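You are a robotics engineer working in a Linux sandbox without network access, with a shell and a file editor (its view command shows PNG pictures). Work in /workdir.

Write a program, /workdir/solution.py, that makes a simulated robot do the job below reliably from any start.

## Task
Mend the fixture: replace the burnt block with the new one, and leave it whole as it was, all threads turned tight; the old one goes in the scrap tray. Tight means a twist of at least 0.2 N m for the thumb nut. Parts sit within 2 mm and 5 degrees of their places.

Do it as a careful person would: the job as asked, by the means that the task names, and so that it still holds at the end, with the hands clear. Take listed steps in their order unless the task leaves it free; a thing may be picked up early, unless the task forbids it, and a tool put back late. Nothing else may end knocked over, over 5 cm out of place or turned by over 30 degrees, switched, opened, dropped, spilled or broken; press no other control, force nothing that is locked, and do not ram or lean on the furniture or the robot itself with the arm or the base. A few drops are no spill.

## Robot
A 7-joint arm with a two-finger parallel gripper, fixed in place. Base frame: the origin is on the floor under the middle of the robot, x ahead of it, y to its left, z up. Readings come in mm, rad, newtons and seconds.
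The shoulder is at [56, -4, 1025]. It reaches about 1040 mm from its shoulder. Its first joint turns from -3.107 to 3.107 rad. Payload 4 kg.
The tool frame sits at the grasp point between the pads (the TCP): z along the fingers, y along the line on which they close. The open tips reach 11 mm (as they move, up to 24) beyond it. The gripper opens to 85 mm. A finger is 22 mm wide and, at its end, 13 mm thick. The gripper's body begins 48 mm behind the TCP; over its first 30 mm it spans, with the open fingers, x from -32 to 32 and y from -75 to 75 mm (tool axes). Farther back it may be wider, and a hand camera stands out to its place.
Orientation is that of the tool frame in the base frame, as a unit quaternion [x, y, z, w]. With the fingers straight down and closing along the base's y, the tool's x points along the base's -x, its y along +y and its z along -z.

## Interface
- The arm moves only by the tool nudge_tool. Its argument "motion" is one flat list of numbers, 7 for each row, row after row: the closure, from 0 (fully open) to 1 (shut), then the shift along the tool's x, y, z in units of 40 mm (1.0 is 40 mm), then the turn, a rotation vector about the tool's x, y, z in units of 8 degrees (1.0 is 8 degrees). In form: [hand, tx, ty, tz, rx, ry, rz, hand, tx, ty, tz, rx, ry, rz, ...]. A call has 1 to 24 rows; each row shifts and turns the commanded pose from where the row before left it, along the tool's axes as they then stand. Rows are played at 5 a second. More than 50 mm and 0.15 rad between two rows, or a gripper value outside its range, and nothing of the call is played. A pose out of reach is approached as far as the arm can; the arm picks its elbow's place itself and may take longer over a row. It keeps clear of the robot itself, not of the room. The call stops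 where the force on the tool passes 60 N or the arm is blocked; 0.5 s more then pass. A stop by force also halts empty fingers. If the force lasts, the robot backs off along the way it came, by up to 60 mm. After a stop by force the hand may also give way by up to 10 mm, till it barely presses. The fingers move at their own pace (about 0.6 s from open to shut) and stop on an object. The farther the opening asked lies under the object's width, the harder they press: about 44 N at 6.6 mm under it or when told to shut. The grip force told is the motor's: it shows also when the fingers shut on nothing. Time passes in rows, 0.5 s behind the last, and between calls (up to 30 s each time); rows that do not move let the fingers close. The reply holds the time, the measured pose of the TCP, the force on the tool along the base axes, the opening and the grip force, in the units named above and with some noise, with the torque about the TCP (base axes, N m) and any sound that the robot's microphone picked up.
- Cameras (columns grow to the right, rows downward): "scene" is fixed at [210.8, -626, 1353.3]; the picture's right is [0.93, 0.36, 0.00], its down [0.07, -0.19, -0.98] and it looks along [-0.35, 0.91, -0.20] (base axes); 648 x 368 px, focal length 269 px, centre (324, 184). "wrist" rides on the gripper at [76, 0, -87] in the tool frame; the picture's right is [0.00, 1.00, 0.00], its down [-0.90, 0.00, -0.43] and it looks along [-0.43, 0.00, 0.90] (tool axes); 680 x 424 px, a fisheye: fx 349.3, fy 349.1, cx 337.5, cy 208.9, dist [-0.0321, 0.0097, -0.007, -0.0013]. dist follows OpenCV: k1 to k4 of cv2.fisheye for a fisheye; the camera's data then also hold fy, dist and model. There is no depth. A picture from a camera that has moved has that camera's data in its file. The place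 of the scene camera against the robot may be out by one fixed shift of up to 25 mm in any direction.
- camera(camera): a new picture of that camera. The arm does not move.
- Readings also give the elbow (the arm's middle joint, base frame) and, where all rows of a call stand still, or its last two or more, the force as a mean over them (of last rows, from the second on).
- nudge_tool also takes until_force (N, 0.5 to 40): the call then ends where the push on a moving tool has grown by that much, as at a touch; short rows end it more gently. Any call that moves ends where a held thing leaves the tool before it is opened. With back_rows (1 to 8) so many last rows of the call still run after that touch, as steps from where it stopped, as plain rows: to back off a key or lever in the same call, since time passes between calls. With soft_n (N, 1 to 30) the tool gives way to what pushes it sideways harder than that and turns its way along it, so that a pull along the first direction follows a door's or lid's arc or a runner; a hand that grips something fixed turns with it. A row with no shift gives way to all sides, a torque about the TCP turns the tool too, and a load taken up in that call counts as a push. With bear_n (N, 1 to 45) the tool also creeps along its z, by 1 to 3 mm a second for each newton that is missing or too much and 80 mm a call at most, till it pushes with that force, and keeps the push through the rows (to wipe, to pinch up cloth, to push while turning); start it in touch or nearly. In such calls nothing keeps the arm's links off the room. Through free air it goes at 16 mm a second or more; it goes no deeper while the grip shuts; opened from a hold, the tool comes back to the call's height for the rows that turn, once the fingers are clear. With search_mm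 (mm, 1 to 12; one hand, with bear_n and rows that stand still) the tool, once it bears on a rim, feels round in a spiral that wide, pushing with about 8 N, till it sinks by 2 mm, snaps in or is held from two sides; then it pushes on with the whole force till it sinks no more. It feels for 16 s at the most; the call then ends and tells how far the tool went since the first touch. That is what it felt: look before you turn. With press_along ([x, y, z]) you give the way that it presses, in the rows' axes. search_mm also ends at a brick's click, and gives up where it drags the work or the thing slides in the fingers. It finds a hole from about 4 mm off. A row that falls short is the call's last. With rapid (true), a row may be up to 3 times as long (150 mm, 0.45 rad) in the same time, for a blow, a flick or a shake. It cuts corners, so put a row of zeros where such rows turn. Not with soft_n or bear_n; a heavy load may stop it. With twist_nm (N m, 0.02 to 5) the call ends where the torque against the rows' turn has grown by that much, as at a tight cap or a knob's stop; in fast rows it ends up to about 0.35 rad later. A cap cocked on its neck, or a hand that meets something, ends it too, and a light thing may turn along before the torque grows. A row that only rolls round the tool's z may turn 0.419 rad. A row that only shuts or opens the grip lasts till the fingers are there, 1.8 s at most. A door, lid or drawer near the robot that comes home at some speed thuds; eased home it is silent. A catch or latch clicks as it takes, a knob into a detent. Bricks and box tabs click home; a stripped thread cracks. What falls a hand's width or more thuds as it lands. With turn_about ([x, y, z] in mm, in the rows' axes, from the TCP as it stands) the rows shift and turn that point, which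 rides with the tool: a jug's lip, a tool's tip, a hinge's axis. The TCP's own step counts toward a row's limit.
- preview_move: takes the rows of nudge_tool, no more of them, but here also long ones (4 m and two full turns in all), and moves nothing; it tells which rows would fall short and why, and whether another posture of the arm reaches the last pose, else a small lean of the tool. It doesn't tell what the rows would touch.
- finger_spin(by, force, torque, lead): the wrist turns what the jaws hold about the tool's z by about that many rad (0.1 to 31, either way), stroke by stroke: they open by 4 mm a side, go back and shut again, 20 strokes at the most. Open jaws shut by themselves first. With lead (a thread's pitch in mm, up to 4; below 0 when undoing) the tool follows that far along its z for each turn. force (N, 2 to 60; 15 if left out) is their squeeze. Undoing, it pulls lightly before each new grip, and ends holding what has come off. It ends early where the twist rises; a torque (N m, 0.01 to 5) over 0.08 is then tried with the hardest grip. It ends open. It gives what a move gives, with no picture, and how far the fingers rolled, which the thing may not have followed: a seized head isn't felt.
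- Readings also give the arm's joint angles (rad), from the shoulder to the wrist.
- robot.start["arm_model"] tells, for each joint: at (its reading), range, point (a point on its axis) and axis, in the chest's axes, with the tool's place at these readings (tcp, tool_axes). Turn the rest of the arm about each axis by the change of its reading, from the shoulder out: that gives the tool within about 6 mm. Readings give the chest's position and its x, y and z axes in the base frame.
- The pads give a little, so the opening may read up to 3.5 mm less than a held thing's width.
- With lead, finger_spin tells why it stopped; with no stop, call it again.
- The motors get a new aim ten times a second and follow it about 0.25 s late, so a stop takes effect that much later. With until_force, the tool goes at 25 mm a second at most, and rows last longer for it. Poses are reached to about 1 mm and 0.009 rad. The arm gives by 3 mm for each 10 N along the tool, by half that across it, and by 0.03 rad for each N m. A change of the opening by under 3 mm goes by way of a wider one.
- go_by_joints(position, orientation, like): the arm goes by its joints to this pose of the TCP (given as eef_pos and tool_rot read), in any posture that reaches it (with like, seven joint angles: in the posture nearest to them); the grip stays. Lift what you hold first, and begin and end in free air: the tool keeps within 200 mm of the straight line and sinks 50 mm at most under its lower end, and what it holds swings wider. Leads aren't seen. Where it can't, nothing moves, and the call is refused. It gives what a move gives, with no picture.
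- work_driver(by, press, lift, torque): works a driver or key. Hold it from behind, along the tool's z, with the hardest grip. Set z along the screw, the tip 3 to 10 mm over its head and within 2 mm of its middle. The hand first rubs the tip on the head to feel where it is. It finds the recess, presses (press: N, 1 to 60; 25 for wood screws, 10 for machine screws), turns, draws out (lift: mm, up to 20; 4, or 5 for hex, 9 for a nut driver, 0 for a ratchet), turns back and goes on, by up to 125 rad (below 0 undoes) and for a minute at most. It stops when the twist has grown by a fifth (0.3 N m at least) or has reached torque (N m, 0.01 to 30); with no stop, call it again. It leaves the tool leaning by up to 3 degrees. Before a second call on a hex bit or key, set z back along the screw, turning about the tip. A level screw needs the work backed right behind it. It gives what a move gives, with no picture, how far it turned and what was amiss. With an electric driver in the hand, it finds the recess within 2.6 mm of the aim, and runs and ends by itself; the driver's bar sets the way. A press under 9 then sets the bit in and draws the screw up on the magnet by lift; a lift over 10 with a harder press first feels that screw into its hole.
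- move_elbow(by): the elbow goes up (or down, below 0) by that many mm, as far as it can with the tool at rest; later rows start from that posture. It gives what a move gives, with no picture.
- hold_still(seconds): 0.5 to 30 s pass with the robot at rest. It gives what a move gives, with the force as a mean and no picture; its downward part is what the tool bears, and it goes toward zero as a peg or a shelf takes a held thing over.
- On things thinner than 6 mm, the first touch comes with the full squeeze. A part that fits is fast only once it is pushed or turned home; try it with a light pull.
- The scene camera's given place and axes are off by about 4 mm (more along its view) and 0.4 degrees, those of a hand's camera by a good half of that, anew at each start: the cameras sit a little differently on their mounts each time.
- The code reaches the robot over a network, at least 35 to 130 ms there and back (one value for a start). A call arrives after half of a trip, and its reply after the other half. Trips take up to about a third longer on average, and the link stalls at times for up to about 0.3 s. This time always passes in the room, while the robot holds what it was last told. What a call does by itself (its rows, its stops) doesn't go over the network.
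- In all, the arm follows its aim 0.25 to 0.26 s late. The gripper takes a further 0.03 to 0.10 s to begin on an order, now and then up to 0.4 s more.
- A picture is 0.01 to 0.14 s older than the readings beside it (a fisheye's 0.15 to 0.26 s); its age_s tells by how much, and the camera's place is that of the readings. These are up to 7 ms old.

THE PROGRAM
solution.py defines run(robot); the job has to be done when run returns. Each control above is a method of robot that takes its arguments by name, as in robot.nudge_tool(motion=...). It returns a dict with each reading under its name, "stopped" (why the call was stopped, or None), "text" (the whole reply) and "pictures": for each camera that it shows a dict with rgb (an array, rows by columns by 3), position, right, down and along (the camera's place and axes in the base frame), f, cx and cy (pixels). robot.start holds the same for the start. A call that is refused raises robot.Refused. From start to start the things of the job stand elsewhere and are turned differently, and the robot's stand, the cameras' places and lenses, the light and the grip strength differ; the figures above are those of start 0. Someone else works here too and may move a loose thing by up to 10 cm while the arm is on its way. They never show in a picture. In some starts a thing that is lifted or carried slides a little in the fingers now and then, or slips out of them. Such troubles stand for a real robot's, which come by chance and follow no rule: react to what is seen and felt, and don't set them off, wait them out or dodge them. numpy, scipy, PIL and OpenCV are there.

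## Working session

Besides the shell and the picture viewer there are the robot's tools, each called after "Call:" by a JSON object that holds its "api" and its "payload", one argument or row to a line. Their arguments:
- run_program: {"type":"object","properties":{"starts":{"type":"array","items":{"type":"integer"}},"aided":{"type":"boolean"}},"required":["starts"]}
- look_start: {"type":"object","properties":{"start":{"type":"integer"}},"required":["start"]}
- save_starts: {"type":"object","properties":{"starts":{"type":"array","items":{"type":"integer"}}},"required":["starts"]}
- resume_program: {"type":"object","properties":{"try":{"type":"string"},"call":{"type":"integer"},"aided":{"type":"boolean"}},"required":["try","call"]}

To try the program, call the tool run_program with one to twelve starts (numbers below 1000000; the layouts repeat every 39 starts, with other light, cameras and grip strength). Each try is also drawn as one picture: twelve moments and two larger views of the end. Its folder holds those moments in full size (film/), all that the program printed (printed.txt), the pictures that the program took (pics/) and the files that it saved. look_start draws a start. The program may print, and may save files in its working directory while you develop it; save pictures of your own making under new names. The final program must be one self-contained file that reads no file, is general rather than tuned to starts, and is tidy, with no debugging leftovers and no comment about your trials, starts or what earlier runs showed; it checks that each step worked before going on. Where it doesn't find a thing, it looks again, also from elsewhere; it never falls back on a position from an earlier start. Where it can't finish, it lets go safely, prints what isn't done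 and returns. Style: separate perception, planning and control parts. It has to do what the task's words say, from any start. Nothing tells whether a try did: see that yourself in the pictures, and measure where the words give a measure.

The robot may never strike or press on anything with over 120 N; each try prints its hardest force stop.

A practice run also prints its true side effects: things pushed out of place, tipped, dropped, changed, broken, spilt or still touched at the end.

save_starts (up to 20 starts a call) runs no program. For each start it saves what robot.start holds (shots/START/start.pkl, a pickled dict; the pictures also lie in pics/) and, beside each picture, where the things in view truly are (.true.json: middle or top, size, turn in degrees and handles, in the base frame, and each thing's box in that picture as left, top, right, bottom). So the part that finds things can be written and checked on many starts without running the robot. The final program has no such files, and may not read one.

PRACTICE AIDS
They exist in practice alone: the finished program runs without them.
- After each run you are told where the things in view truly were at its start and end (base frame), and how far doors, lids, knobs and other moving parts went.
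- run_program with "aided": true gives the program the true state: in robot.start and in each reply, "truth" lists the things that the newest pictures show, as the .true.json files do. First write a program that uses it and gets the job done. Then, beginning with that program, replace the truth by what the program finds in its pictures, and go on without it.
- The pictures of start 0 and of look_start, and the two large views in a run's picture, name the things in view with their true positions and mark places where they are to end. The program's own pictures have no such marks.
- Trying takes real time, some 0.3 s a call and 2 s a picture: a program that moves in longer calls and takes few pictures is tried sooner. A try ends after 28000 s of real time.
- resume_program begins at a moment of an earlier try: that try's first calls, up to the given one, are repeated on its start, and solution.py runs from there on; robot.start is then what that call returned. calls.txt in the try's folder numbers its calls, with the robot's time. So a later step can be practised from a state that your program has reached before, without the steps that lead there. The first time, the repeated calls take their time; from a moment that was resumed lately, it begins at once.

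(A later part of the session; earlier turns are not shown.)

```bash
cd /workdir && sed -n 290,400p src/60_job.py; cat src/50_control.py
```

```text
    def follow_nuts(self, views, but=None):
        """Notes where the views show the nuts that lie about, in case they were moved."""
        for nut in self.loose_nuts():
            if nut is not but:
                seen = [self.spot(nut, view, nut.place[:3, 3], 130) for view in views]
                nut.place = min((place for place in seen if place is not None),
                                key=lambda place: apart(place, nut.place), default=nut.place)

    def describe(self, place):  # dev
        local = inverse(self.fixture) @ place  # dev
        return f"({local[0, 3]:.1f},{local[1, 3]:.1f},{local[2, 3]:.1f} yaw {heading(local[:3, 0]) / DEG:.1f} tilt {tilt(local) / DEG:.1f} ends {np.arcsin(local[2, 0]) / DEG:.0f})"  # dev

    # Picking and placing

    def plan_grasp(self, part):
        """The grip with room for the fingers that asks the least of the wrist."""
        others = self.obstacles(part)

        def cost(way):
            tool, width = way
            turn = abs(self.reach.bearing(tool) - self.arm.bearing)
            room = -1 if is_among(tool, self.failed_grips[1:]) else min(finger_room(tool, width + 11, others), 4)
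            return 0.2 * turn + 1.5 * (width != part.kind.widths[0]) - room

        return min(grasps(part.kind, part.place, self.floor_under(part.place), self.reach, 0.0), key=cost)

    def find(self, part):
        """Brings the hand over the part and measures how it lies."""
        for _ in range(0 if part.astray else 4):
            tool, width = self.plan_grasp(part)
            self.arm.ask_gap(width + 11)
            over = max(part.place[2, 3] + part.kind.top + 10 + FINGER_REACH, self.clear_height())
            self.arm.travel(self.reach.leaned(shifted(tool, (over - tool[2, 3]) * UP)), self.clear_height())
            view = self.arm.look()
            expected, place = part.place, self.spot(part, view, part.place[:3, 3], 130)
            if place is None:
                break
            part.seen_at(place)
            self.follow_nuts([view], but=part)
            if apart(place, expected) < 4:
                return
        self.locate(part)

    def pick(self, part):
        """Grips a part that has just been measured and lifts it."""
        arm = self.arm
        tool, width = self.plan_grasp(part)
        cramped = finger_room(tool, width + 11, self.obstacles(part)) < (0 if self.failed_grips else -1.5)
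        if cramped or tilt(part.place) > UPRIGHT or is_among(tool, self.failed_grips[1:]):
            self.pinch(part)
            self.lay_out(part)
            raise Stopped(f"the {part.name} had to be laid out first")
        arm.ask_gap(width + 11)
        above = shifted(tool, (part.place[2, 3] + part.kind.top + 6 + FINGER_REACH - tool[2, 3]) * UP)
        arm.travel(above, arm.tool[2, 3])
        arm.trim(above, 0.7)
        part.doubted = not self.is_still_there(part) and not part.doubted
        if part.doubted:
            raise Stopped(f"the {part.name} is no longer under the hand")
        part.astray = True
        self.failed_grips.append(tool)
        if not arm.move(tool, 4, until_force=6):
            raise Stopped(f"the fingers met something beside the {part.name}")
        arm.trim(tool, 0.5, 4)
        arm.set_gap(width - 11)
        note("pick", part.name, self.describe(arm.tool), arm.gap, arm.reading["grip_force"])
        if not arm.holds(width):
            raise Stopped(f"the {part.name} is not between the fingers")
        self.take(part, squared_up(part.kind, inverse(arm.tool) @ part.place))
        if not arm.go_vertically(part.kind.top + 14 if part is self.plate else 12, 20, 4):
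            raise Stopped(f"the {part.name} did not come up")

    def is_still_there(self, part):
        """Whether a fresh look shows the part where it was last measured."""
        seen, support = fit_resting([self.arm.look()], part.kind, part.place, self.things(part))
        note("last look", part.name, support, apart(seen, part.place))
        return support > GOOD_FIT and apart(seen, part.place) < 4

    def take(self, part, grip):
        self.held, self.grip, self.arm.load = part, grip, self.arm.gap
        part.astray, self.failed_grips = False, []

    def pinch(self, part):
        """Grips a part that leans, has toppled or lies close to something."""
        arm, scene = self.arm, (part.place, self.obstacles(part), self.reach, self.failed_grips)
        way = plan_plate_pinch(*scene) if part is self.plate else plan_pinch(part.kind, *scene)
        if way is None:
            raise Unfinished(f"the {part.name} lies where the fingers cannot grip it")
        note("pinch", self.describe(way.tool), way.opening, way.cost)
        self.failed_grips.append(way.tool)
        arm.ask_gap(way.opening)
        far, near = (way.tool @ pose((0, 0, -back)) for back in (40, 14))
        arm.travel(self.reach.leaned(far), self.clear_height(), 25)
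        if arm.move(near, 4, until_force=6):
            arm.trim(near, 0.5)
            arm.move(way.tool, 2, until_force=6)
        if np.linalg.norm(arm.tool[:3, 3] - way.tool[:3, 3]) > 3:
            raise Stopped(f"the fingers met something beside the {part.name}")
        arm.trim(way.tool, 0.4, 4)
        arm.shut_gently()
        note("pinched", self.describe(arm.tool), arm.gap, arm.reading["grip_force"], arm.reading["wrist_force"])
        if not arm.holds(way.width):
            raise Stopped(f"the {part.name} is not between the fingers")
        self.take(part, inverse(arm.tool) @ way.gripped_place)

    def lay_out(self, part):
        """Sets a pinched part on its flat place so that it drops upright, or at least nearer to that."""
        arm = self.arm
        part.astray = True
        goal = plan_lay_out(part.kind, self.grip, arm.load, part.rest, self.obstacles(part), self.reach, arm.bearing)
        note("lay out", self.describe(goal), self.describe(goal @ self.grip))
# ----------------------------------------------------------------------------------------------
# Control
# ----------------------------------------------------------------------------------------------

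FULL_GAP = 85.0
GIVE = np.array([0.15, 0.15, 0.3])


class Unfinished(Exception):
    """The job cannot go on."""


class Stopped(Unfinished):
    """A move ended early or a step did not work out; it may be tried again."""


class Arm:
    """Moves the tool, always starting from its measured pose; load is the width of what it carries."""

    def __init__(self, robot):
        self.robot, self.reading = robot, robot.start
        self.reach = Reach(robot.start)
        self.closure = 0.0
        self.load = None
        self.mount_error = np.eye(4)
        self.gains = white_balance(robot.start["pictures"]["wrist"]["rgb"])

    @property
    def tool(self):
        return pose(self.reading["eef_pos"], Rotation.from_quat(self.reading["tool_rot"]).as_matrix())

    @property
    def gap(self):
        return self.reading["finger_gap"]

    @property
    def bearing(self):
        last_joint = self.reading["joint angles"][6]
        return last_joint + wrap(self.reach.bearing(self.tool) - last_joint)

    def holds(self, width):
        return abs(self.gap - width) < 4.5 and self.reading["grip_force"] > 5

    def check_load(self):
        if self.load is not None and not self.holds(self.load):
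            raise Stopped("the part left the fingers")

    def row(self, shift=(0, 0, 0), turn=(0, 0, 0)):
        return [self.closure, *(np.asarray(shift) / 40), *(np.asarray(turn) / (8 * DEG))]

    def rows_between(self, start, goal, step):
        turn = rotvec(inverse(start) @ goal)
        way = goal[:3, 3] - start[:3, 3]
        count = int(max(np.linalg.norm(way) / step, np.linalg.norm(turn) / 0.14)) + 1
        axes = [start[:3, :3] @ pose(turn=turn * k / count)[:3, :3] for k in range(count)]
        return [self.row(now.T @ way / count, turn / count) for now in axes]

    def rows_to_roll(self, angle, rise=0.0, step=0.41):
        """Rows that turn the tool anticlockwise, seen from above, while it rises."""
        count = int(abs(angle) / step) + 1
        return [self.row((0, 0, -rise / count), (0, 0, -angle / count))] * count

    def play(self, rows, **options):
        """Plays the rows and tells whether they ran to their end."""
        for first in range(0, len(rows), 24):
            motion = [float(value) for row in rows[first:first + 24] for value in row]
            self.reading = self.robot.nudge_tool(motion=motion, **options)
            self.check_load()
            if self.reading["stopped"] or "out of reach" in self.reading["text"]:
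                return False
        return True

    def move(self, goal, step=40.0, **options):
        """A straight move, after a roll the way round that the wrist allows."""
        roll = self.reach.bearing(goal) - self.bearing
        roll = roll if abs(roll) > 0.4 else 0.0
        rows = self.rows_to_roll(roll) if roll else []
        done = self.play(rows + self.rows_between(self.tool @ level(0, 0, 0, -roll), goal, step), **options)
        return done or (not options and "robot's body" in self.reading["text"] and self.swing_to(goal))

    def swing_to(self, goal):
        """Goes to the goal by the joints, which also takes a raised elbow past the robot's own mast."""
        try:
            self.reading = self.robot.go_by_joints(position=goal[:3, 3].tolist(), like=self.reading["joint angles"],
                                                   orientation=Rotation.from_matrix(goal[:3, :3]).as_quat().tolist())
        except self.robot.Refused:
            return False
        self.check_load()
        return not self.reading["stopped"]

    def travel(self, goal, clear_height, step=40.0):
        """Goes to the goal by way of a height at which nothing is in the way."""
        now = self.tool
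        if apart(now, goal) > 6 or np.linalg.norm(rotvec(inverse(now) @ goal)) > 0.1:
            if now[2, 3] < clear_height - 2:
                self.move(self.reach.leaned(shifted(now, (clear_height - now[2, 3]) * UP)), step)
            if goal[2, 3] < clear_height - 2:
                self.arrive(self.reach.leaned(shifted(goal, (clear_height - goal[2, 3]) * UP)), step)
        self.arrive(goal, step)

    def arrive(self, goal, step):
        if not self.move(goal, step):
            raise Stopped(self.reading["stopped"] or "the aim is out of reach")
        for _ in range(3):
            if np.linalg.norm(self.tool[:3, 3] - goal[:3, 3]) < 8:
                return
            self.pause()
        raise Stopped("the arm fell short of its aim")

    def trim(self, goal, tolerance, tries=8):
        """Takes out what is left of a move's error, in steps smaller than that error."""
        for _ in range(tries):
            error = inverse(self.tool) @ goal
            shift, turn = error[:3, 3], rotvec(error)
            there = np.hypot(*shift[:2]) < tolerance and abs(shift[2]) < 1 and np.linalg.norm(turn) < 0.008
            if there or np.linalg.norm(self.reading["wrist_force"]) > 6:
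                return
            self.play([self.row(0.7 * shift, 0.7 * turn), self.row()])

    def go_vertically(self, rise, force, step):
        """Moves up or down till the force is felt; tells whether the whole way was free."""
        now = self.tool
        return self.play(self.rows_between(now, shifted(now, rise * UP), step), until_force=force)

    def feel_for_hole(self):
        down = self.tool[:3, :3].T @ -UP
        self.play([self.row()] * 2, bear_n=8.0, search_mm=4.0, press_along=[float(x) for x in down])
        self.ease()

    def ease(self):
        """Gives way to what is left of a load on the tool."""
        for _ in range(3):
            force = self.tool[:3, :3].T @ self.reading["wrist_force"]
            if np.linalg.norm(force) > 4:
                self.play([self.row(0.8 * GIVE * force), self.row()])

    def ask_gap(self, gap):
        """Sets the opening that the next rows ask for."""
        self.closure = float(np.clip(1 - gap / FULL_GAP, 0, 1))

    def set_gap(self, gap):
        self.ask_gap(gap)
        self.play([self.row()])

    def shut_gently(self):
        """Shuts the fingers step by step till they hold something."""
        while self.closure < 1 and self.reading["grip_force"] < 25:
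            self.set_gap(FULL_GAP * (1 - self.closure) - 6)

    def pause(self):
        self.reading = self.robot.hold_still(seconds=0.5)

    def look(self):
        """A view from the hand camera, taken once the joints have come to rest."""
        for _ in range(6):
            before = np.array(self.reading["joint angles"])
            self.pause()
            self.check_load()
            if np.abs(self.reading["joint angles"] - before).max() < 0.0025:
                break
        picture = self.robot.camera(camera="wrist")["pictures"]["wrist"]
        return View(picture, self.tool, self.gap, self.mount_error, self.gains)
```

```bash
cd /workdir && ls runs | tail -8; ls runs/054* | head -40; cat dev/nut_phase.py dev/p_tight4.py dev/p_twist_end.py
```

```text
054_start453075
054_start50794
054_start647791
054_start735288
054_start844166
054_start884422
054_start981568
055_start981568
runs/054_start100842:
calls.txt
film
film.png
pics
printed.txt
solution.py

runs/054_start106883:
calls.txt
film
film.png
pics
printed.txt
solution.py

runs/054_start126430:
calls.txt
film
film.png
pics
printed.txt
solution.py

runs/054_start186902:
calls.txt
film
film.png
pics
printed.txt
solution.py

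runs/054_start244312:
calls.txt
film
film.png
pics
printed.txt
solution.py

exec(open('/workdir/dev/use.py').read())
def nut_truth(r,p):
    T=[t for t in r.get('truth',[]) if t['name']=='thumb nut' and 'centre' in t and np.hypot(*(np.array(t['centre'][:2])-p[:2]))<5]
    return (T[0]['yaw'],T[0]['centre'][2]) if T else None
for d in sorted(glob.glob('/workdir/runs/'+sys.argv[1]+'_*')):
    run=d.split('/')[-1]
    if not os.path.exists(d+'/notes.txt'): continue
    N=open(d+'/notes.txt').read().split('\n')
    if not any('STEP confirm' in l for l in N): continue
    F,E=calib_of(run); L=readlog(run); out=[]
    for side,name in ((-1,'left'),(1,'right')):
        p=apply(F,(side*46,0,0)); a=next(k for k,l in enumerate(N) if f'STEP screw on the {name}' in l); b=next(k for k,l in enumerate(N) if k>a and 'STEP' in l)
        turns=[(int(l[1:l.index(']')]),int(l.split()[2]),l.split()[3]) for l in N[a:b] if '] turn' in l]
        a=next(k for k,l in enumerate(N) if f'STEP tighten the {name}' in l); b=next(k for k,l in enumerate(N) if k>a and 'STEP' in l)
        tight=[int(l.split()[2]) for l in N[a:b] if '] turn' in l]
        first=next((nut_truth(L[i][2],p) for i in range(turns[0][0]-1,0,-1) if L[i][0]=='camera'),None)
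        last=next((x for x in (nut_truth(L[i][2],p) for i in range(len(L)-1,0,-1)) if x),None)
        out.append(f"{name} on {first} end {last} strokes {len(turns)} sum {sum(t[1] for t in turns)} tight {tight}")
    print(run[:16].ljust(16),' || '.join(out))

# whole job, then a set twist on each nut with its true angle before and after
_job_run = _run
def _run(robot):
    jobs = []
    init = Job.__init__
    def new_init(self, r):
        init(self, r); jobs.append(self)
    Job.__init__ = new_init
    _job_run(robot)
    job = jobs[0]; arm = job.arm
    def yaw():
        t = robot.camera(camera="wrist").get("truth"); t = t["things"] if isinstance(t, dict) else t
        return min([x for x in t if "nut" in x["name"]], key=lambda x: np.hypot(*(np.array(x["centre"][:2]) - arm.tool[:2, 3])))["yaw"]
    for side in (-1, 1):
        job.grip_nut(side, 0); ys = [yaw()]
        for tq in (0.22, 0.35):
            job.grip_nut(side, 0)
            arm.reading = robot.finger_spin(by=1.0, force=15, torque=tq, lead=1)
            note("spin", tq, arm.reading["text"].split("chest axes")[-1]); ys.append(yaw())
        arm.set_gap(NUT_GAP)
        note("YAWS", side, ys)
    job.let_go()

# from the end of a try: a set twist on each nut, with its true angle before and after
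def _run(robot):
    start = dict(robot.hold_still(seconds=0.5))
    start["pictures"] = robot.camera(camera="wrist")["pictures"]
    start["arm_model"] = robot.start.get("arm_model") or {'at': [1.28945, 0.31486, 0.0014, 1.43431, -0.00052, 1.3926, 1.85354], 'range': [[-3.05433, 3.05433], [-2.19911, 2.19911], [-3.05433, 3.05433], [0.03491, 2.53073], [-3.05433, 3.05433], [-2.04204, 2.04204], [-3.05433, 3.05433]], 'point': [[60.0, 0.0, -128.4], [65.2, -1.5, 0.0], [89.4, 59.3, 200.0], [101.3, 123.7, 400.1], [152.4, 322.4, 363.1], [181.4, 422.6, 344.3], [181.2, 422.6, 176.8]], 'axis': [[0.0, 0.0, 1.0], [-0.9607, 0.2777, 0.0], [-0.086, -0.2974, -0.9509], [-0.9603, 0.2789, -0.0004], [-0.2746, -0.9451, 0.1774], [-0.9603, 0.279, 0.0001], [0.0001, 0.0002, 1.0]], 'slides': [False, False, False, False, False, False, False], 'tcp': [181.2, 422.6, 34.8], 'tool_axes': [[-1.0, 0.0, 0.0001], [0.0, 1.0, -0.0002], [-0.0001, -0.0002, -1.0]]}
    robot.start = start
    job = Job(robot); arm = job.arm
    job.fixture = level(207.18, 532.45, 785, -45 * DEG)
    for side, nut in job.nuts.items(): nut.place = job.nut_seat(side)
    def yaw():
        t = robot.camera(camera="wrist").get("truth"); t = t["things"] if isinstance(t, dict) else t
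        n = min([x for x in t if "nut" in x["name"]], key=lambda x: np.hypot(*(np.array(x["centre"][:2]) - arm.tool[:2, 3])))
        return n["yaw"], n["centre"][2]
    for side in (1, -1):
        job.grip_nut(side, 0); ys = [yaw()]
        for tq in (0.22, 0.35):
            job.grip_nut(side, 0)
            arm.reading = robot.finger_spin(by=1.0, force=15, torque=tq, lead=1)
            print("spin", tq, arm.reading["text"].split("chest axes")[-1][-200:].replace("\n", " ")); ys.append(yaw())
        arm.set_gap(NUT_GAP)
        print("YAWS", side, ys)
    job.let_go()
```

```bash
cd /workdir && head -5 runs/054_start981568/calls.txt | cut -c1-400; wc -l runs/054_start981568/calls.txt runs/054_start50794/calls.txt runs/054_start244312/calls.txt; grep -n "twist" runs/054_start981568/calls.txt | cut -c1-60 | head -60
```

```text
1 1.1 s hold_still
2 1.1 s camera
3 5.6 s go_by_joints
4 6.7 s hold_still
5 6.7 s camera
  475 runs/054_start981568/calls.txt
  469 runs/054_start50794/calls.txt
  446 runs/054_start244312/calls.txt
 1390 total
```

```bash
cd /workdir; cat build.py; cat dev/use.py
```

```text
import sys,glob,re
src=''.join(open(f).read() for f in sorted(glob.glob('/workdir/src/*.py')))
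if 'final' in sys.argv:
    lines=[l for l in src.split('\n') if not re.match(r'\s*note\(',l) and not l.endswith('# dev')]
    src=re.sub(r'\n\n\n+(    )',r'\n\n\1','\n'.join(lines))
else:
    src+=open('/workdir/dev/harness.py').read()
    for extra in sys.argv[1:]: src+=open(extra).read()
compile(src,'solution.py','exec'); open('/workdir/solution.py','w').write(src); print(len(src.split('\n')),'lines')
import glob,pickle,sys,re,json
import os
for _f in sorted(glob.glob(os.environ.get('SRC','/workdir/src')+'/*.py')): exec(open(_f).read())
np.set_printoptions(suppress=True,linewidth=170,precision=2)
def note(*a): print(*a)
def oldview(f,err=np.eye(4)):
    L=pickle.load(open(f,'rb')); l=L['last']
    v=View(L['pictures']['wrist'],pose(l['eef_pos'],Rotation.from_quat(l['tool_rot']).as_matrix()),l['finger_gap'],err,np.ones(3,np.float32)); v.truth=L.get('truth'); return v
def overlay(v,things,s=3,margin=15,size=None):
    im=cv2.resize(v.rgb[...,::-1].astype(np.uint8),None,fx=s,fy=s,interpolation=cv2.INTER_CUBIC); allp=[]
    for sh,pl in things:
        P=apply(pl,sh.points); ok=edges_in_sight(v,sh,pl,things); uv=v.project(P); allp.append(uv)
        for p in uv[ok]: cv2.circle(im,tuple(np.round((p+0.5)*s-0.5).astype(int).tolist()),1,(0,255,0),-1)
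    if margin is None: return im
    a=np.vstack(allp); lo=np.maximum(a.min(0)-margin,0); hi=np.minimum(a.max(0)+margin,[680,424])
    c=im[int(lo[1]*s):int(hi[1]*s),int(lo[0]*s):int(hi[0]*s)]
    return c if c.size else im[:10,:10]
def sheet(ims,cols,out='/tmp/a.png'):
    h=max(i.shape[0] for i in ims); w=max(i.shape[1] for i in ims)
    o=np.zeros(((len(ims)+cols-1)//cols*h,cols*w,3),np.uint8)
    for i,im in enumerate(ims): o[i//cols*h:i//cols*h+im.shape[0], i%cols*w:i%cols*w+im.shape[1]]=im
    cv2.imwrite(out,o)
def exactF(c):
    U=np.array([1,-1,0])/2**.5; V=np.array([1,1,0])/2**.5; c=np.array(c,float)
    p=(round((c@U+130)/50)*50-130)*U+(round((c@V-523)/50)*50+523)*V
    return level(p[0],p[1],785,-45*DEG)
def readlog(run):
    out=[]; f=open(f'/workdir/runs/{run}/log.pkl','rb')
    while True:
        try: out.append(pickle.load(f))
        except Exception: return out
def pic_of(r):
    p=dict(r['pictures']['wrist']); p['rgb']=cv2.imdecode(p['rgb'],1); return p
def calib_of(run):
    l=[x for x in open(f'/workdir/runs/{run}/notes.txt') if 'calibrated' in x][-1]
    a=[float(x) for x in re.findall(r'-?\d+\.\d*',l.split('calibrated')[1])]
    return level(*a[1:4],a[4]*DEG),pose(a[5:8],np.array(a[8:11])*DEG)
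def views_of(run):
    L=readlog(run); F,E=calib_of(run); out={}
    for i,(n,k,r) in enumerate(L):
        if n=='camera':
            l=next(x[2] for x in L[i::-1] if 'eef_pos' in x[2])
            out[i]=View(pic_of(r),pose(l['eef_pos'],Rotation.from_quat(l['tool_rot']).as_matrix()),l['finger_gap'],E,white_balance(pic_of(L[0][2])['rgb'])); out[i].gap=l['finger_gap']
    return F,out
from scipy.optimize import least_squares
def dimfit(make,m0,items,reaches=(3,2,2),free=None):
    """items: (view, pose, doubt6, others). make(m)->Shape with fixed sample count"""
    m=np.array(m0,float); X=[np.zeros(6) for _ in items]
    for reach in reaches:
        sh=make(m); obs=[]
        for (v,pl,db,oth),x in zip(items,X):
            p=nudged(pl,x); seen=edges_in_sight(v,sh,p,oth); ic=inverse(v.camera)@p
            px,n=edge_normals(v,ic,sh.points[seen],sh.tangents[seen]); off,c=nearest_edges(v,px,n,reach); ok=c>10
            obs.append((np.nonzero(seen)[0][ok],(px+off[:,None]*n)[ok],n[ok]))
        for _ in range(3):
            P=make(m).points; Pd=[make(m+1e-3*e).points for e in np.eye(len(m))]; N=len(m)+6*len(items); A=np.zeros((N,N)); b=np.zeros(N); R=[]
            for k,((v,pl,db,oth),(idx,q,n)) in enumerate(zip(items,obs)):
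                f=lambda P,x:((v.project(apply(nudged(pl,x),P[idx]))-q)*n).sum(1)
                r=f(P,X[k]); J=np.array([(f(p,X[k])-r)/1e-3 for p in Pd]+[(f(P,X[k]+1e-5*e)-r)/1e-5 for e in np.eye(6)]).T
                w=1/(1+(r/(0.25*reach))**2); ii=np.r_[np.arange(len(m)),len(m)+6*k+np.arange(6)]
                A[np.ix_(ii,ii)]+=J.T@(J*w[:,None]); b[ii]+=J.T@(w*r); R.append((idx,r))
            pr=np.r_[np.full(len(m),1/4.),np.concatenate([1/np.array(i[2],float)**2 for i in items])]
            d=-np.linalg.solve(A+np.diag(pr),b+pr*np.r_[m-m0,np.concatenate(X)]); m+=d[:len(m)]; X=[x+e for x,e in zip(X,d[len(m):].reshape(-1,6))]
    return m,X,R
def crop(v,p,r=70,s=4):
    uv=v.project(np.array([p]))[0]; x,y=np.clip(uv.astype(int),-100,780)
    im=v.rgb[...,::-1].astype(np.uint8); im=cv2.copyMakeBorder(im,500,500,500,500,cv2.BORDER_CONSTANT)
    return cv2.resize(im[y+500-r:y+500+r,x+500-r:x+500+r],None,fx=s,fy=s,interpolation=cv2.INTER_CUBIC)

def view_at(L,i,E):
    l=next(x[2] for x in L[i::-1] if 'eef_pos' in x[2])
    v=View(pic_of(L[i][2]),pose(l['eef_pos'],Rotation.from_quat(l['tool_rot']).as_matrix()),l['finger_gap'],E,white_balance(pic_of(L[0][2])['rgb'])); v.gap=l['finger_gap']; return v

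def views_from_pics(run, gaps=None):
    """Views of a final-build run, from its pics folder; the tool pose is derived from the camera's."""
    L=readlog('049_start16'); r=L[0][2]; p=r['pictures']['wrist']
    tool=pose(r['eef_pos'],Rotation.from_quat(r['tool_rot']).as_matrix())
    mount=inverse(tool)@pose(p['position'],rotvec(np.column_stack([p['right'],p['down'],p['along']])))
    out={}; gains=None
    for f in sorted(glob.glob(f'/workdir/runs/{run}/pics/*_wrist.png')):
        p=json.load(open(f[:-3]+'json')); p['rgb']=cv2.imread(f)[...,::-1].copy(); i=int(f.split('/')[-1][:3])
        if gains is None: gains=white_balance(p['rgb'])
        cam=pose(p['position'],rotvec(np.column_stack([p['right'],p['down'],p['along']])))
        out[i]=View(p,cam@inverse(mount),(gaps or {}).get(i,85),np.eye(4),gains)
    return out
```

```bash
cd /workdir && python3 - <<'E'
for r in ('054_start981568','054_start50794','054_start244312'):
    L=[l.split() for l in open(f'runs/{r}/calls.txt')]
    t=[float(l[1]) for l in L]; d=[t[0]]+[b-a for a,b in zip(t,t[1:])]
    s=''
    for l,x in zip(L,d):
        n=l[3]
        s+= 'C|' if n=='camera' else 'h ' if n=='hold_still' else f'J{x:.1f} ' if n=='go_by_joints' else f'{x:.1f} '
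    print(r); print(s.replace('C|','C\n')); print()
E
```

```text
054_start981568
h C
J4.5 h C
J1.3 h h C
2.4 h C
3.3 h C
3.0 h C
1.6 h C
3.0 h C
1.6 h C
5.8 0.9 1.7 1.0 1.0 4.3 5.0 0.9 1.0 1.0 0.9 1.0 4.4 5.0 1.0 4.3 5.0 0.9 1.0 0.9 1.0 1.0 4.3 5.3 1.0 0.9 1.0 4.4 5.0 0.9 1.0 1.0 1.1 4.4 5.4 1.0 1.0 0.9 1.0 4.3 5.0 0.9 1.0 4.3 5.3 1.0 1.0 0.9 4.4 1.6 0.8 3.1 0.8 h C
1.6 2.0 h C
1.1 1.1 h C
3.9 1.0 0.9 1.6 0.9 4.2 5.3 1.0 1.0 0.9 1.0 4.2 4.8 1.0 0.9 1.0 0.9 4.2 4.8 1.0 0.9 4.3 4.8 1.0 4.1 4.8 1.0 0.9 4.2 4.8 1.0 1.0 4.1 5.3 0.9 1.0 4.2 4.8 1.0 4.2 0.9 4.8 0.9 4.2 1.6 0.8 1.5 0.8 h h C
1.6 1.9 h C
1.0 0.9 h C
2.1 h h C
1.0 h C
1.6 1.0 1.0 0.9 1.8 0.8 1.1 0.8 h C
1.6 1.7 h C
1.0 1.2 h C
1.0 h h C
0.9 h C
2.1 1.0 0.9 1.0 0.9 1.0 1.4 0.7 2.4 h C
1.8 1.2 h C
1.6 1.8 h C
1.0 1.3 1.8 h C
2.5 h h C
1.0 1.0 0.9 1.0 1.0 h C
2.0 1.0 1.0 1.0 1.3 1.2 2.8 0.8 h C
1.4 1.0 1.0 0.9 1.0 1.0 0.9 1.0 0.9 2.3 h C
1.3 0.9 h C
1.2 h h C
1.0 0.9 1.0 1.1 h h C
1.7 0.9 1.0 1.7 0.8 1.2 0.7 h C
1.3 0.9 1.0 4.3 h C
1.1 1.3 h C
2.1 h h C
1.0 h h C
1.6 1.0 1.0 1.3 0.8 1.4 h h C
1.3 0.9 1.0 1.0 0.9 1.0 1.0 0.9 2.5 h C
1.0 0.7 h C
2.6 1.6 0.9 4.6 5.3 1.0 1.0 0.9 1.0 0.9 4.5 5.8 0.9 1.0 1.0 1.4 4.3 4.9 0.9 1.0 1.0 0.9 1.0 4.3 6.0 1.0 1.0 4.3 5.0 0.9 4.5 5.5 0.9 1.0 4.4 5.9 0.9 1.0 4.4 5.4 1.0 0.9 1.0 1.3 3.4 h C
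0.9 h C
1.6 1.0 0.9 1.0 1.0 1.3 1.4 0.8 1.5 h C
1.4 1.0 0.9 1.0 1.0 1.1 1.0 1.0 0.9 2.5 h C
1.0 0.8 h C
3.1 1.0 1.6 0.9 1.0 4.3 5.7 1.0 1.0 4.4 5.7 0.9 1.0 1.0 0.9 1.0 4.2 5.2 1.0 0.9 4.4 5.0 1.0 4.2 5.7 0.9 1.0 4.3 5.9 1.0 0.9 1.0 0.9 1.0 4.2 5.2 1.0 4.4 5.2 1.0 0.9 1.0 1.1 0.9 0.8 3.0 1.7 1.5 1.0 1.0 0.9 1.0 0.9 6.4 1.8 1.0 0.9 1.0 4.4 1.7 1.0 0.9 1.0 1.0 0.7 2.0 1.7 1.5 1.0 1.0 7.1 2.3 1.0 0.9 1.0 3.9 1.7 0.9 1.0 2.0 0.9 1.0 0.8 1.9 h C
3.3 h h C
2.3 h h C


054_start50794
h C
J3.2 h C
J2.2 h C
2.6 h C
2.8 h C
2.9 h C
1.5 h h C
3.0 h h C
2.2 h C
5.3 1.0 2.3 1.0 1.0 1.0 0.9 4.4 5.9 1.0 1.0 4.3 5.8 0.9 4.4 5.8 1.0 0.9 4.3 5.4 1.0 0.9 4.5 5.0 1.0 0.9 4.4 5.0 1.0 1.0 4.4 5.9 1.0 1.0 0.9 1.0 1.0 4.4 5.0 1.0 0.9 4.4 1.6 1.0 3.0 0.7 h h C
1.7 1.7 h C
1.1 1.2 h C
4.0 1.0 1.5 1.0 1.0 1.0 4.1 5.8 1.0 1.1 4.4 4.8 1.0 1.0 0.9 4.4 4.9 1.0 1.0 4.2 4.8 1.0 0.9 4.2 4.9 1.0 1.0 4.2 5.3 1.0 1.0 4.3 5.5 0.9 1.0 1.0 1.0 4.3 4.8 1.0 1.0 1.0 0.9 1.0 4.2 1.6 1.0 1.5 0.9 h C
1.7 1.7 h C
1.1 1.3 h C
2.5 h C
1.2 0.9 h C
1.7 0.9 1.0 1.8 0.8 0.9 0.8 h C
1.7 1.8 h C
1.0 1.2 h C
1.2 h C
1.0 0.9 h C
2.1 1.0 1.0 1.0 1.0 0.9 1.4 0.8 2.4 h C
1.1 1.1 h C
1.6 1.8 h C
2.1 1.4 1.0 h C
2.6 h h C
1.2 0.9 1.0 1.0 0.9 h C
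2.1 1.0 0.9 1.4 1.2 2.8 0.8 h C
1.4 1.0 1.0 0.9 2.2 h C
1.0 0.9 h C
1.0 h h C
1.0 h C
1.8 1.0 1.0 0.9 1.8 0.8 1.3 0.8 h C
1.2 3.3 h C
4.3 1.5 h C
1.1 1.1 h C
2.0 h h C
1.2 1.0 1.0 h C
1.7 1.0 1.1 1.6 0.8 1.4 h h C
1.4 1.0 1.0 0.9 1.0 1.0 1.0 0.9 1.0 2.4 h C
1.1 0.8 h C
2.5 0.9 1.6 1.0 0.9 4.7 5.5 1.0 1.0 0.9 4.7 5.4 1.0 1.0 4.4 5.9 1.0 0.9 1.0 1.0 1.0 4.4 5.0 1.0 1.0 4.3 5.4 0.9 1.0 1.0 4.3 4.9 1.0 1.0 0.9 4.4 5.8 0.9 1.0 4.4 5.0 1.0 1.0 1.2 1.3 3.2 h h C
0.9 0.9 1.0 h C
1.7 1.0 1.0 1.5 0.9 1.5 h C
1.5 0.9 1.0 1.0 2.5 h C
1.1 0.7 h C
3.1 1.0 1.5 1.0 1.0 1.0 4.4 5.7 0.9 1.0 1.0 4.4 5.3 1.0 0.9 1.0 1.0 4.2 4.8 0.9 1.0 1.0 4.2 5.2 1.0 1.0 0.9 1.0 4.5 5.7 1.0 1.0 4.3 5.7 1.0 4.2 5.7 1.0 0.9 1.0 4.2 4.9 0.9 1.1 1.0 0.8 3.0 1.7 1.0 1.5 1.0 1.0 1.0 6.3 1.8 1.0 1.0 0.9 4.8 1.6 1.0 1.1 0.9 1.0 1.0 1.0 0.9 0.8 1.2 1.0 0.9 1.6 1.0 1.0 6.3 1.8 1.0 1.0 1.0 0.9 1.0 4.4 1.6 1.0 1.0 0.9 1.0 1.0 1.6 1.0 1.0 0.8 1.9 h h C
3.3 h h C
2.6 h C


054_start244312
h C
J4.8 h C
J1.3 h h C
2.0 h h C
2.7 h h C
2.3 h C
1.5 h h C
3.1 h C
1.5 h C
5.5 1.1 1.6 1.0 1.1 1.0 1.0 1.0 4.6 5.0 1.0 1.0 1.0 4.4 5.0 1.1 1.0 1.1 4.4 5.5 1.0 1.0 4.5 5.0 1.0 1.0 4.6 5.2 1.0 1.0 1.0 4.5 5.1 1.0 4.4 5.0 1.0 1.1 4.4 5.1 1.0 1.0 1.1 4.4 1.6 0.9 3.2 0.9 h h C
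1.7 1.8 h C
1.1 1.2 h C
4.0 1.0 1.6 1.0 4.3 5.7 1.1 1.0 4.3 4.8 1.1 1.0 4.2 6.0 1.0 1.1 1.0 4.4 4.9 1.0 1.0 4.4 4.8 1.0 1.1 1.0 1.0 1.1 4.2 5.3 1.2 4.4 5.3 1.1 1.0 1.0 4.3 5.7 1.0 4.3 1.6 0.9 1.5 0.9 h C
1.7 1.7 h C
1.1 1.4 h C
2.3 h h C
1.0 1.0 h C
1.7 1.0 1.0 1.9 0.8 1.2 0.8 h C
1.7 1.6 h C
1.1 1.2 h C
1.2 h C
1.0 h C
2.1 1.0 1.0 1.5 0.8 2.4 h C
1.1 1.2 h C
1.5 1.8 h C
1.1 1.5 1.1 h h C
3.4 h C
1.0 1.8 h C
2.1 1.0 1.1 1.0 1.4 2.0 2.9 1.6 h C
1.5 1.1 1.0 1.1 1.1 2.5 h C
1.1 1.8 h C
1.2 h h C
1.0 h C
1.9 1.0 1.1 1.8 0.8 1.2 0.8 h C
1.6 1.0 3.4 h C
4.3 1.5 h C
1.1 1.3 h C
2.1 h h C
1.0 1.0 h C
1.9 1.1 1.0 1.4 0.9 2.2 h C
2.3 1.0 1.0 2.5 h C
1.6 0.8 h h C
2.5 1.0 1.1 1.0 1.6 1.1 1.0 4.6 5.0 1.0 1.0 1.0 1.0 4.7 5.5 1.0 1.0 1.0 4.5 5.0 1.0 1.0 4.4 5.4 1.0 4.4 5.1 1.1 1.0 4.4 4.9 1.1 4.3 5.0 1.0 1.0 1.0 4.4 5.0 1.0 1.1 1.2 1.0 1.3 3.4 h C
0.9 h C
1.8 1.0 1.5 0.9 1.5 h C
1.5 1.0 1.1 1.0 1.0 2.2 h C
1.2 0.8 h C
3.1 1.0 1.7 1.0 1.0 4.5 5.6 1.1 1.0 1.0 1.1 4.4 6.2 1.0 1.1 1.1 1.0 1.0 4.4 5.9 1.0 1.0 4.3 5.7 1.1 1.0 4.2 4.9 1.0 1.0 4.3 5.7 1.0 1.0 4.3 5.7 1.0 1.1 1.0 1.0 1.1 4.4 5.8 1.2 1.1 1.0 0.9 2.2 1.0 1.7 1.0 1.2 6.0 1.9 1.0 1.1 1.0 4.8 1.6 1.1 1.0 1.0 1.0 1.0 0.8 1.3 1.6 1.0 1.0 1.0 1.1 1.0 7.0 1.9 1.0 1.0 1.0 4.5 1.6 1.1 1.0 2.0 1.0 1.0 0.8 2.1 h h C
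3.3 h h C
3.1 h C
```

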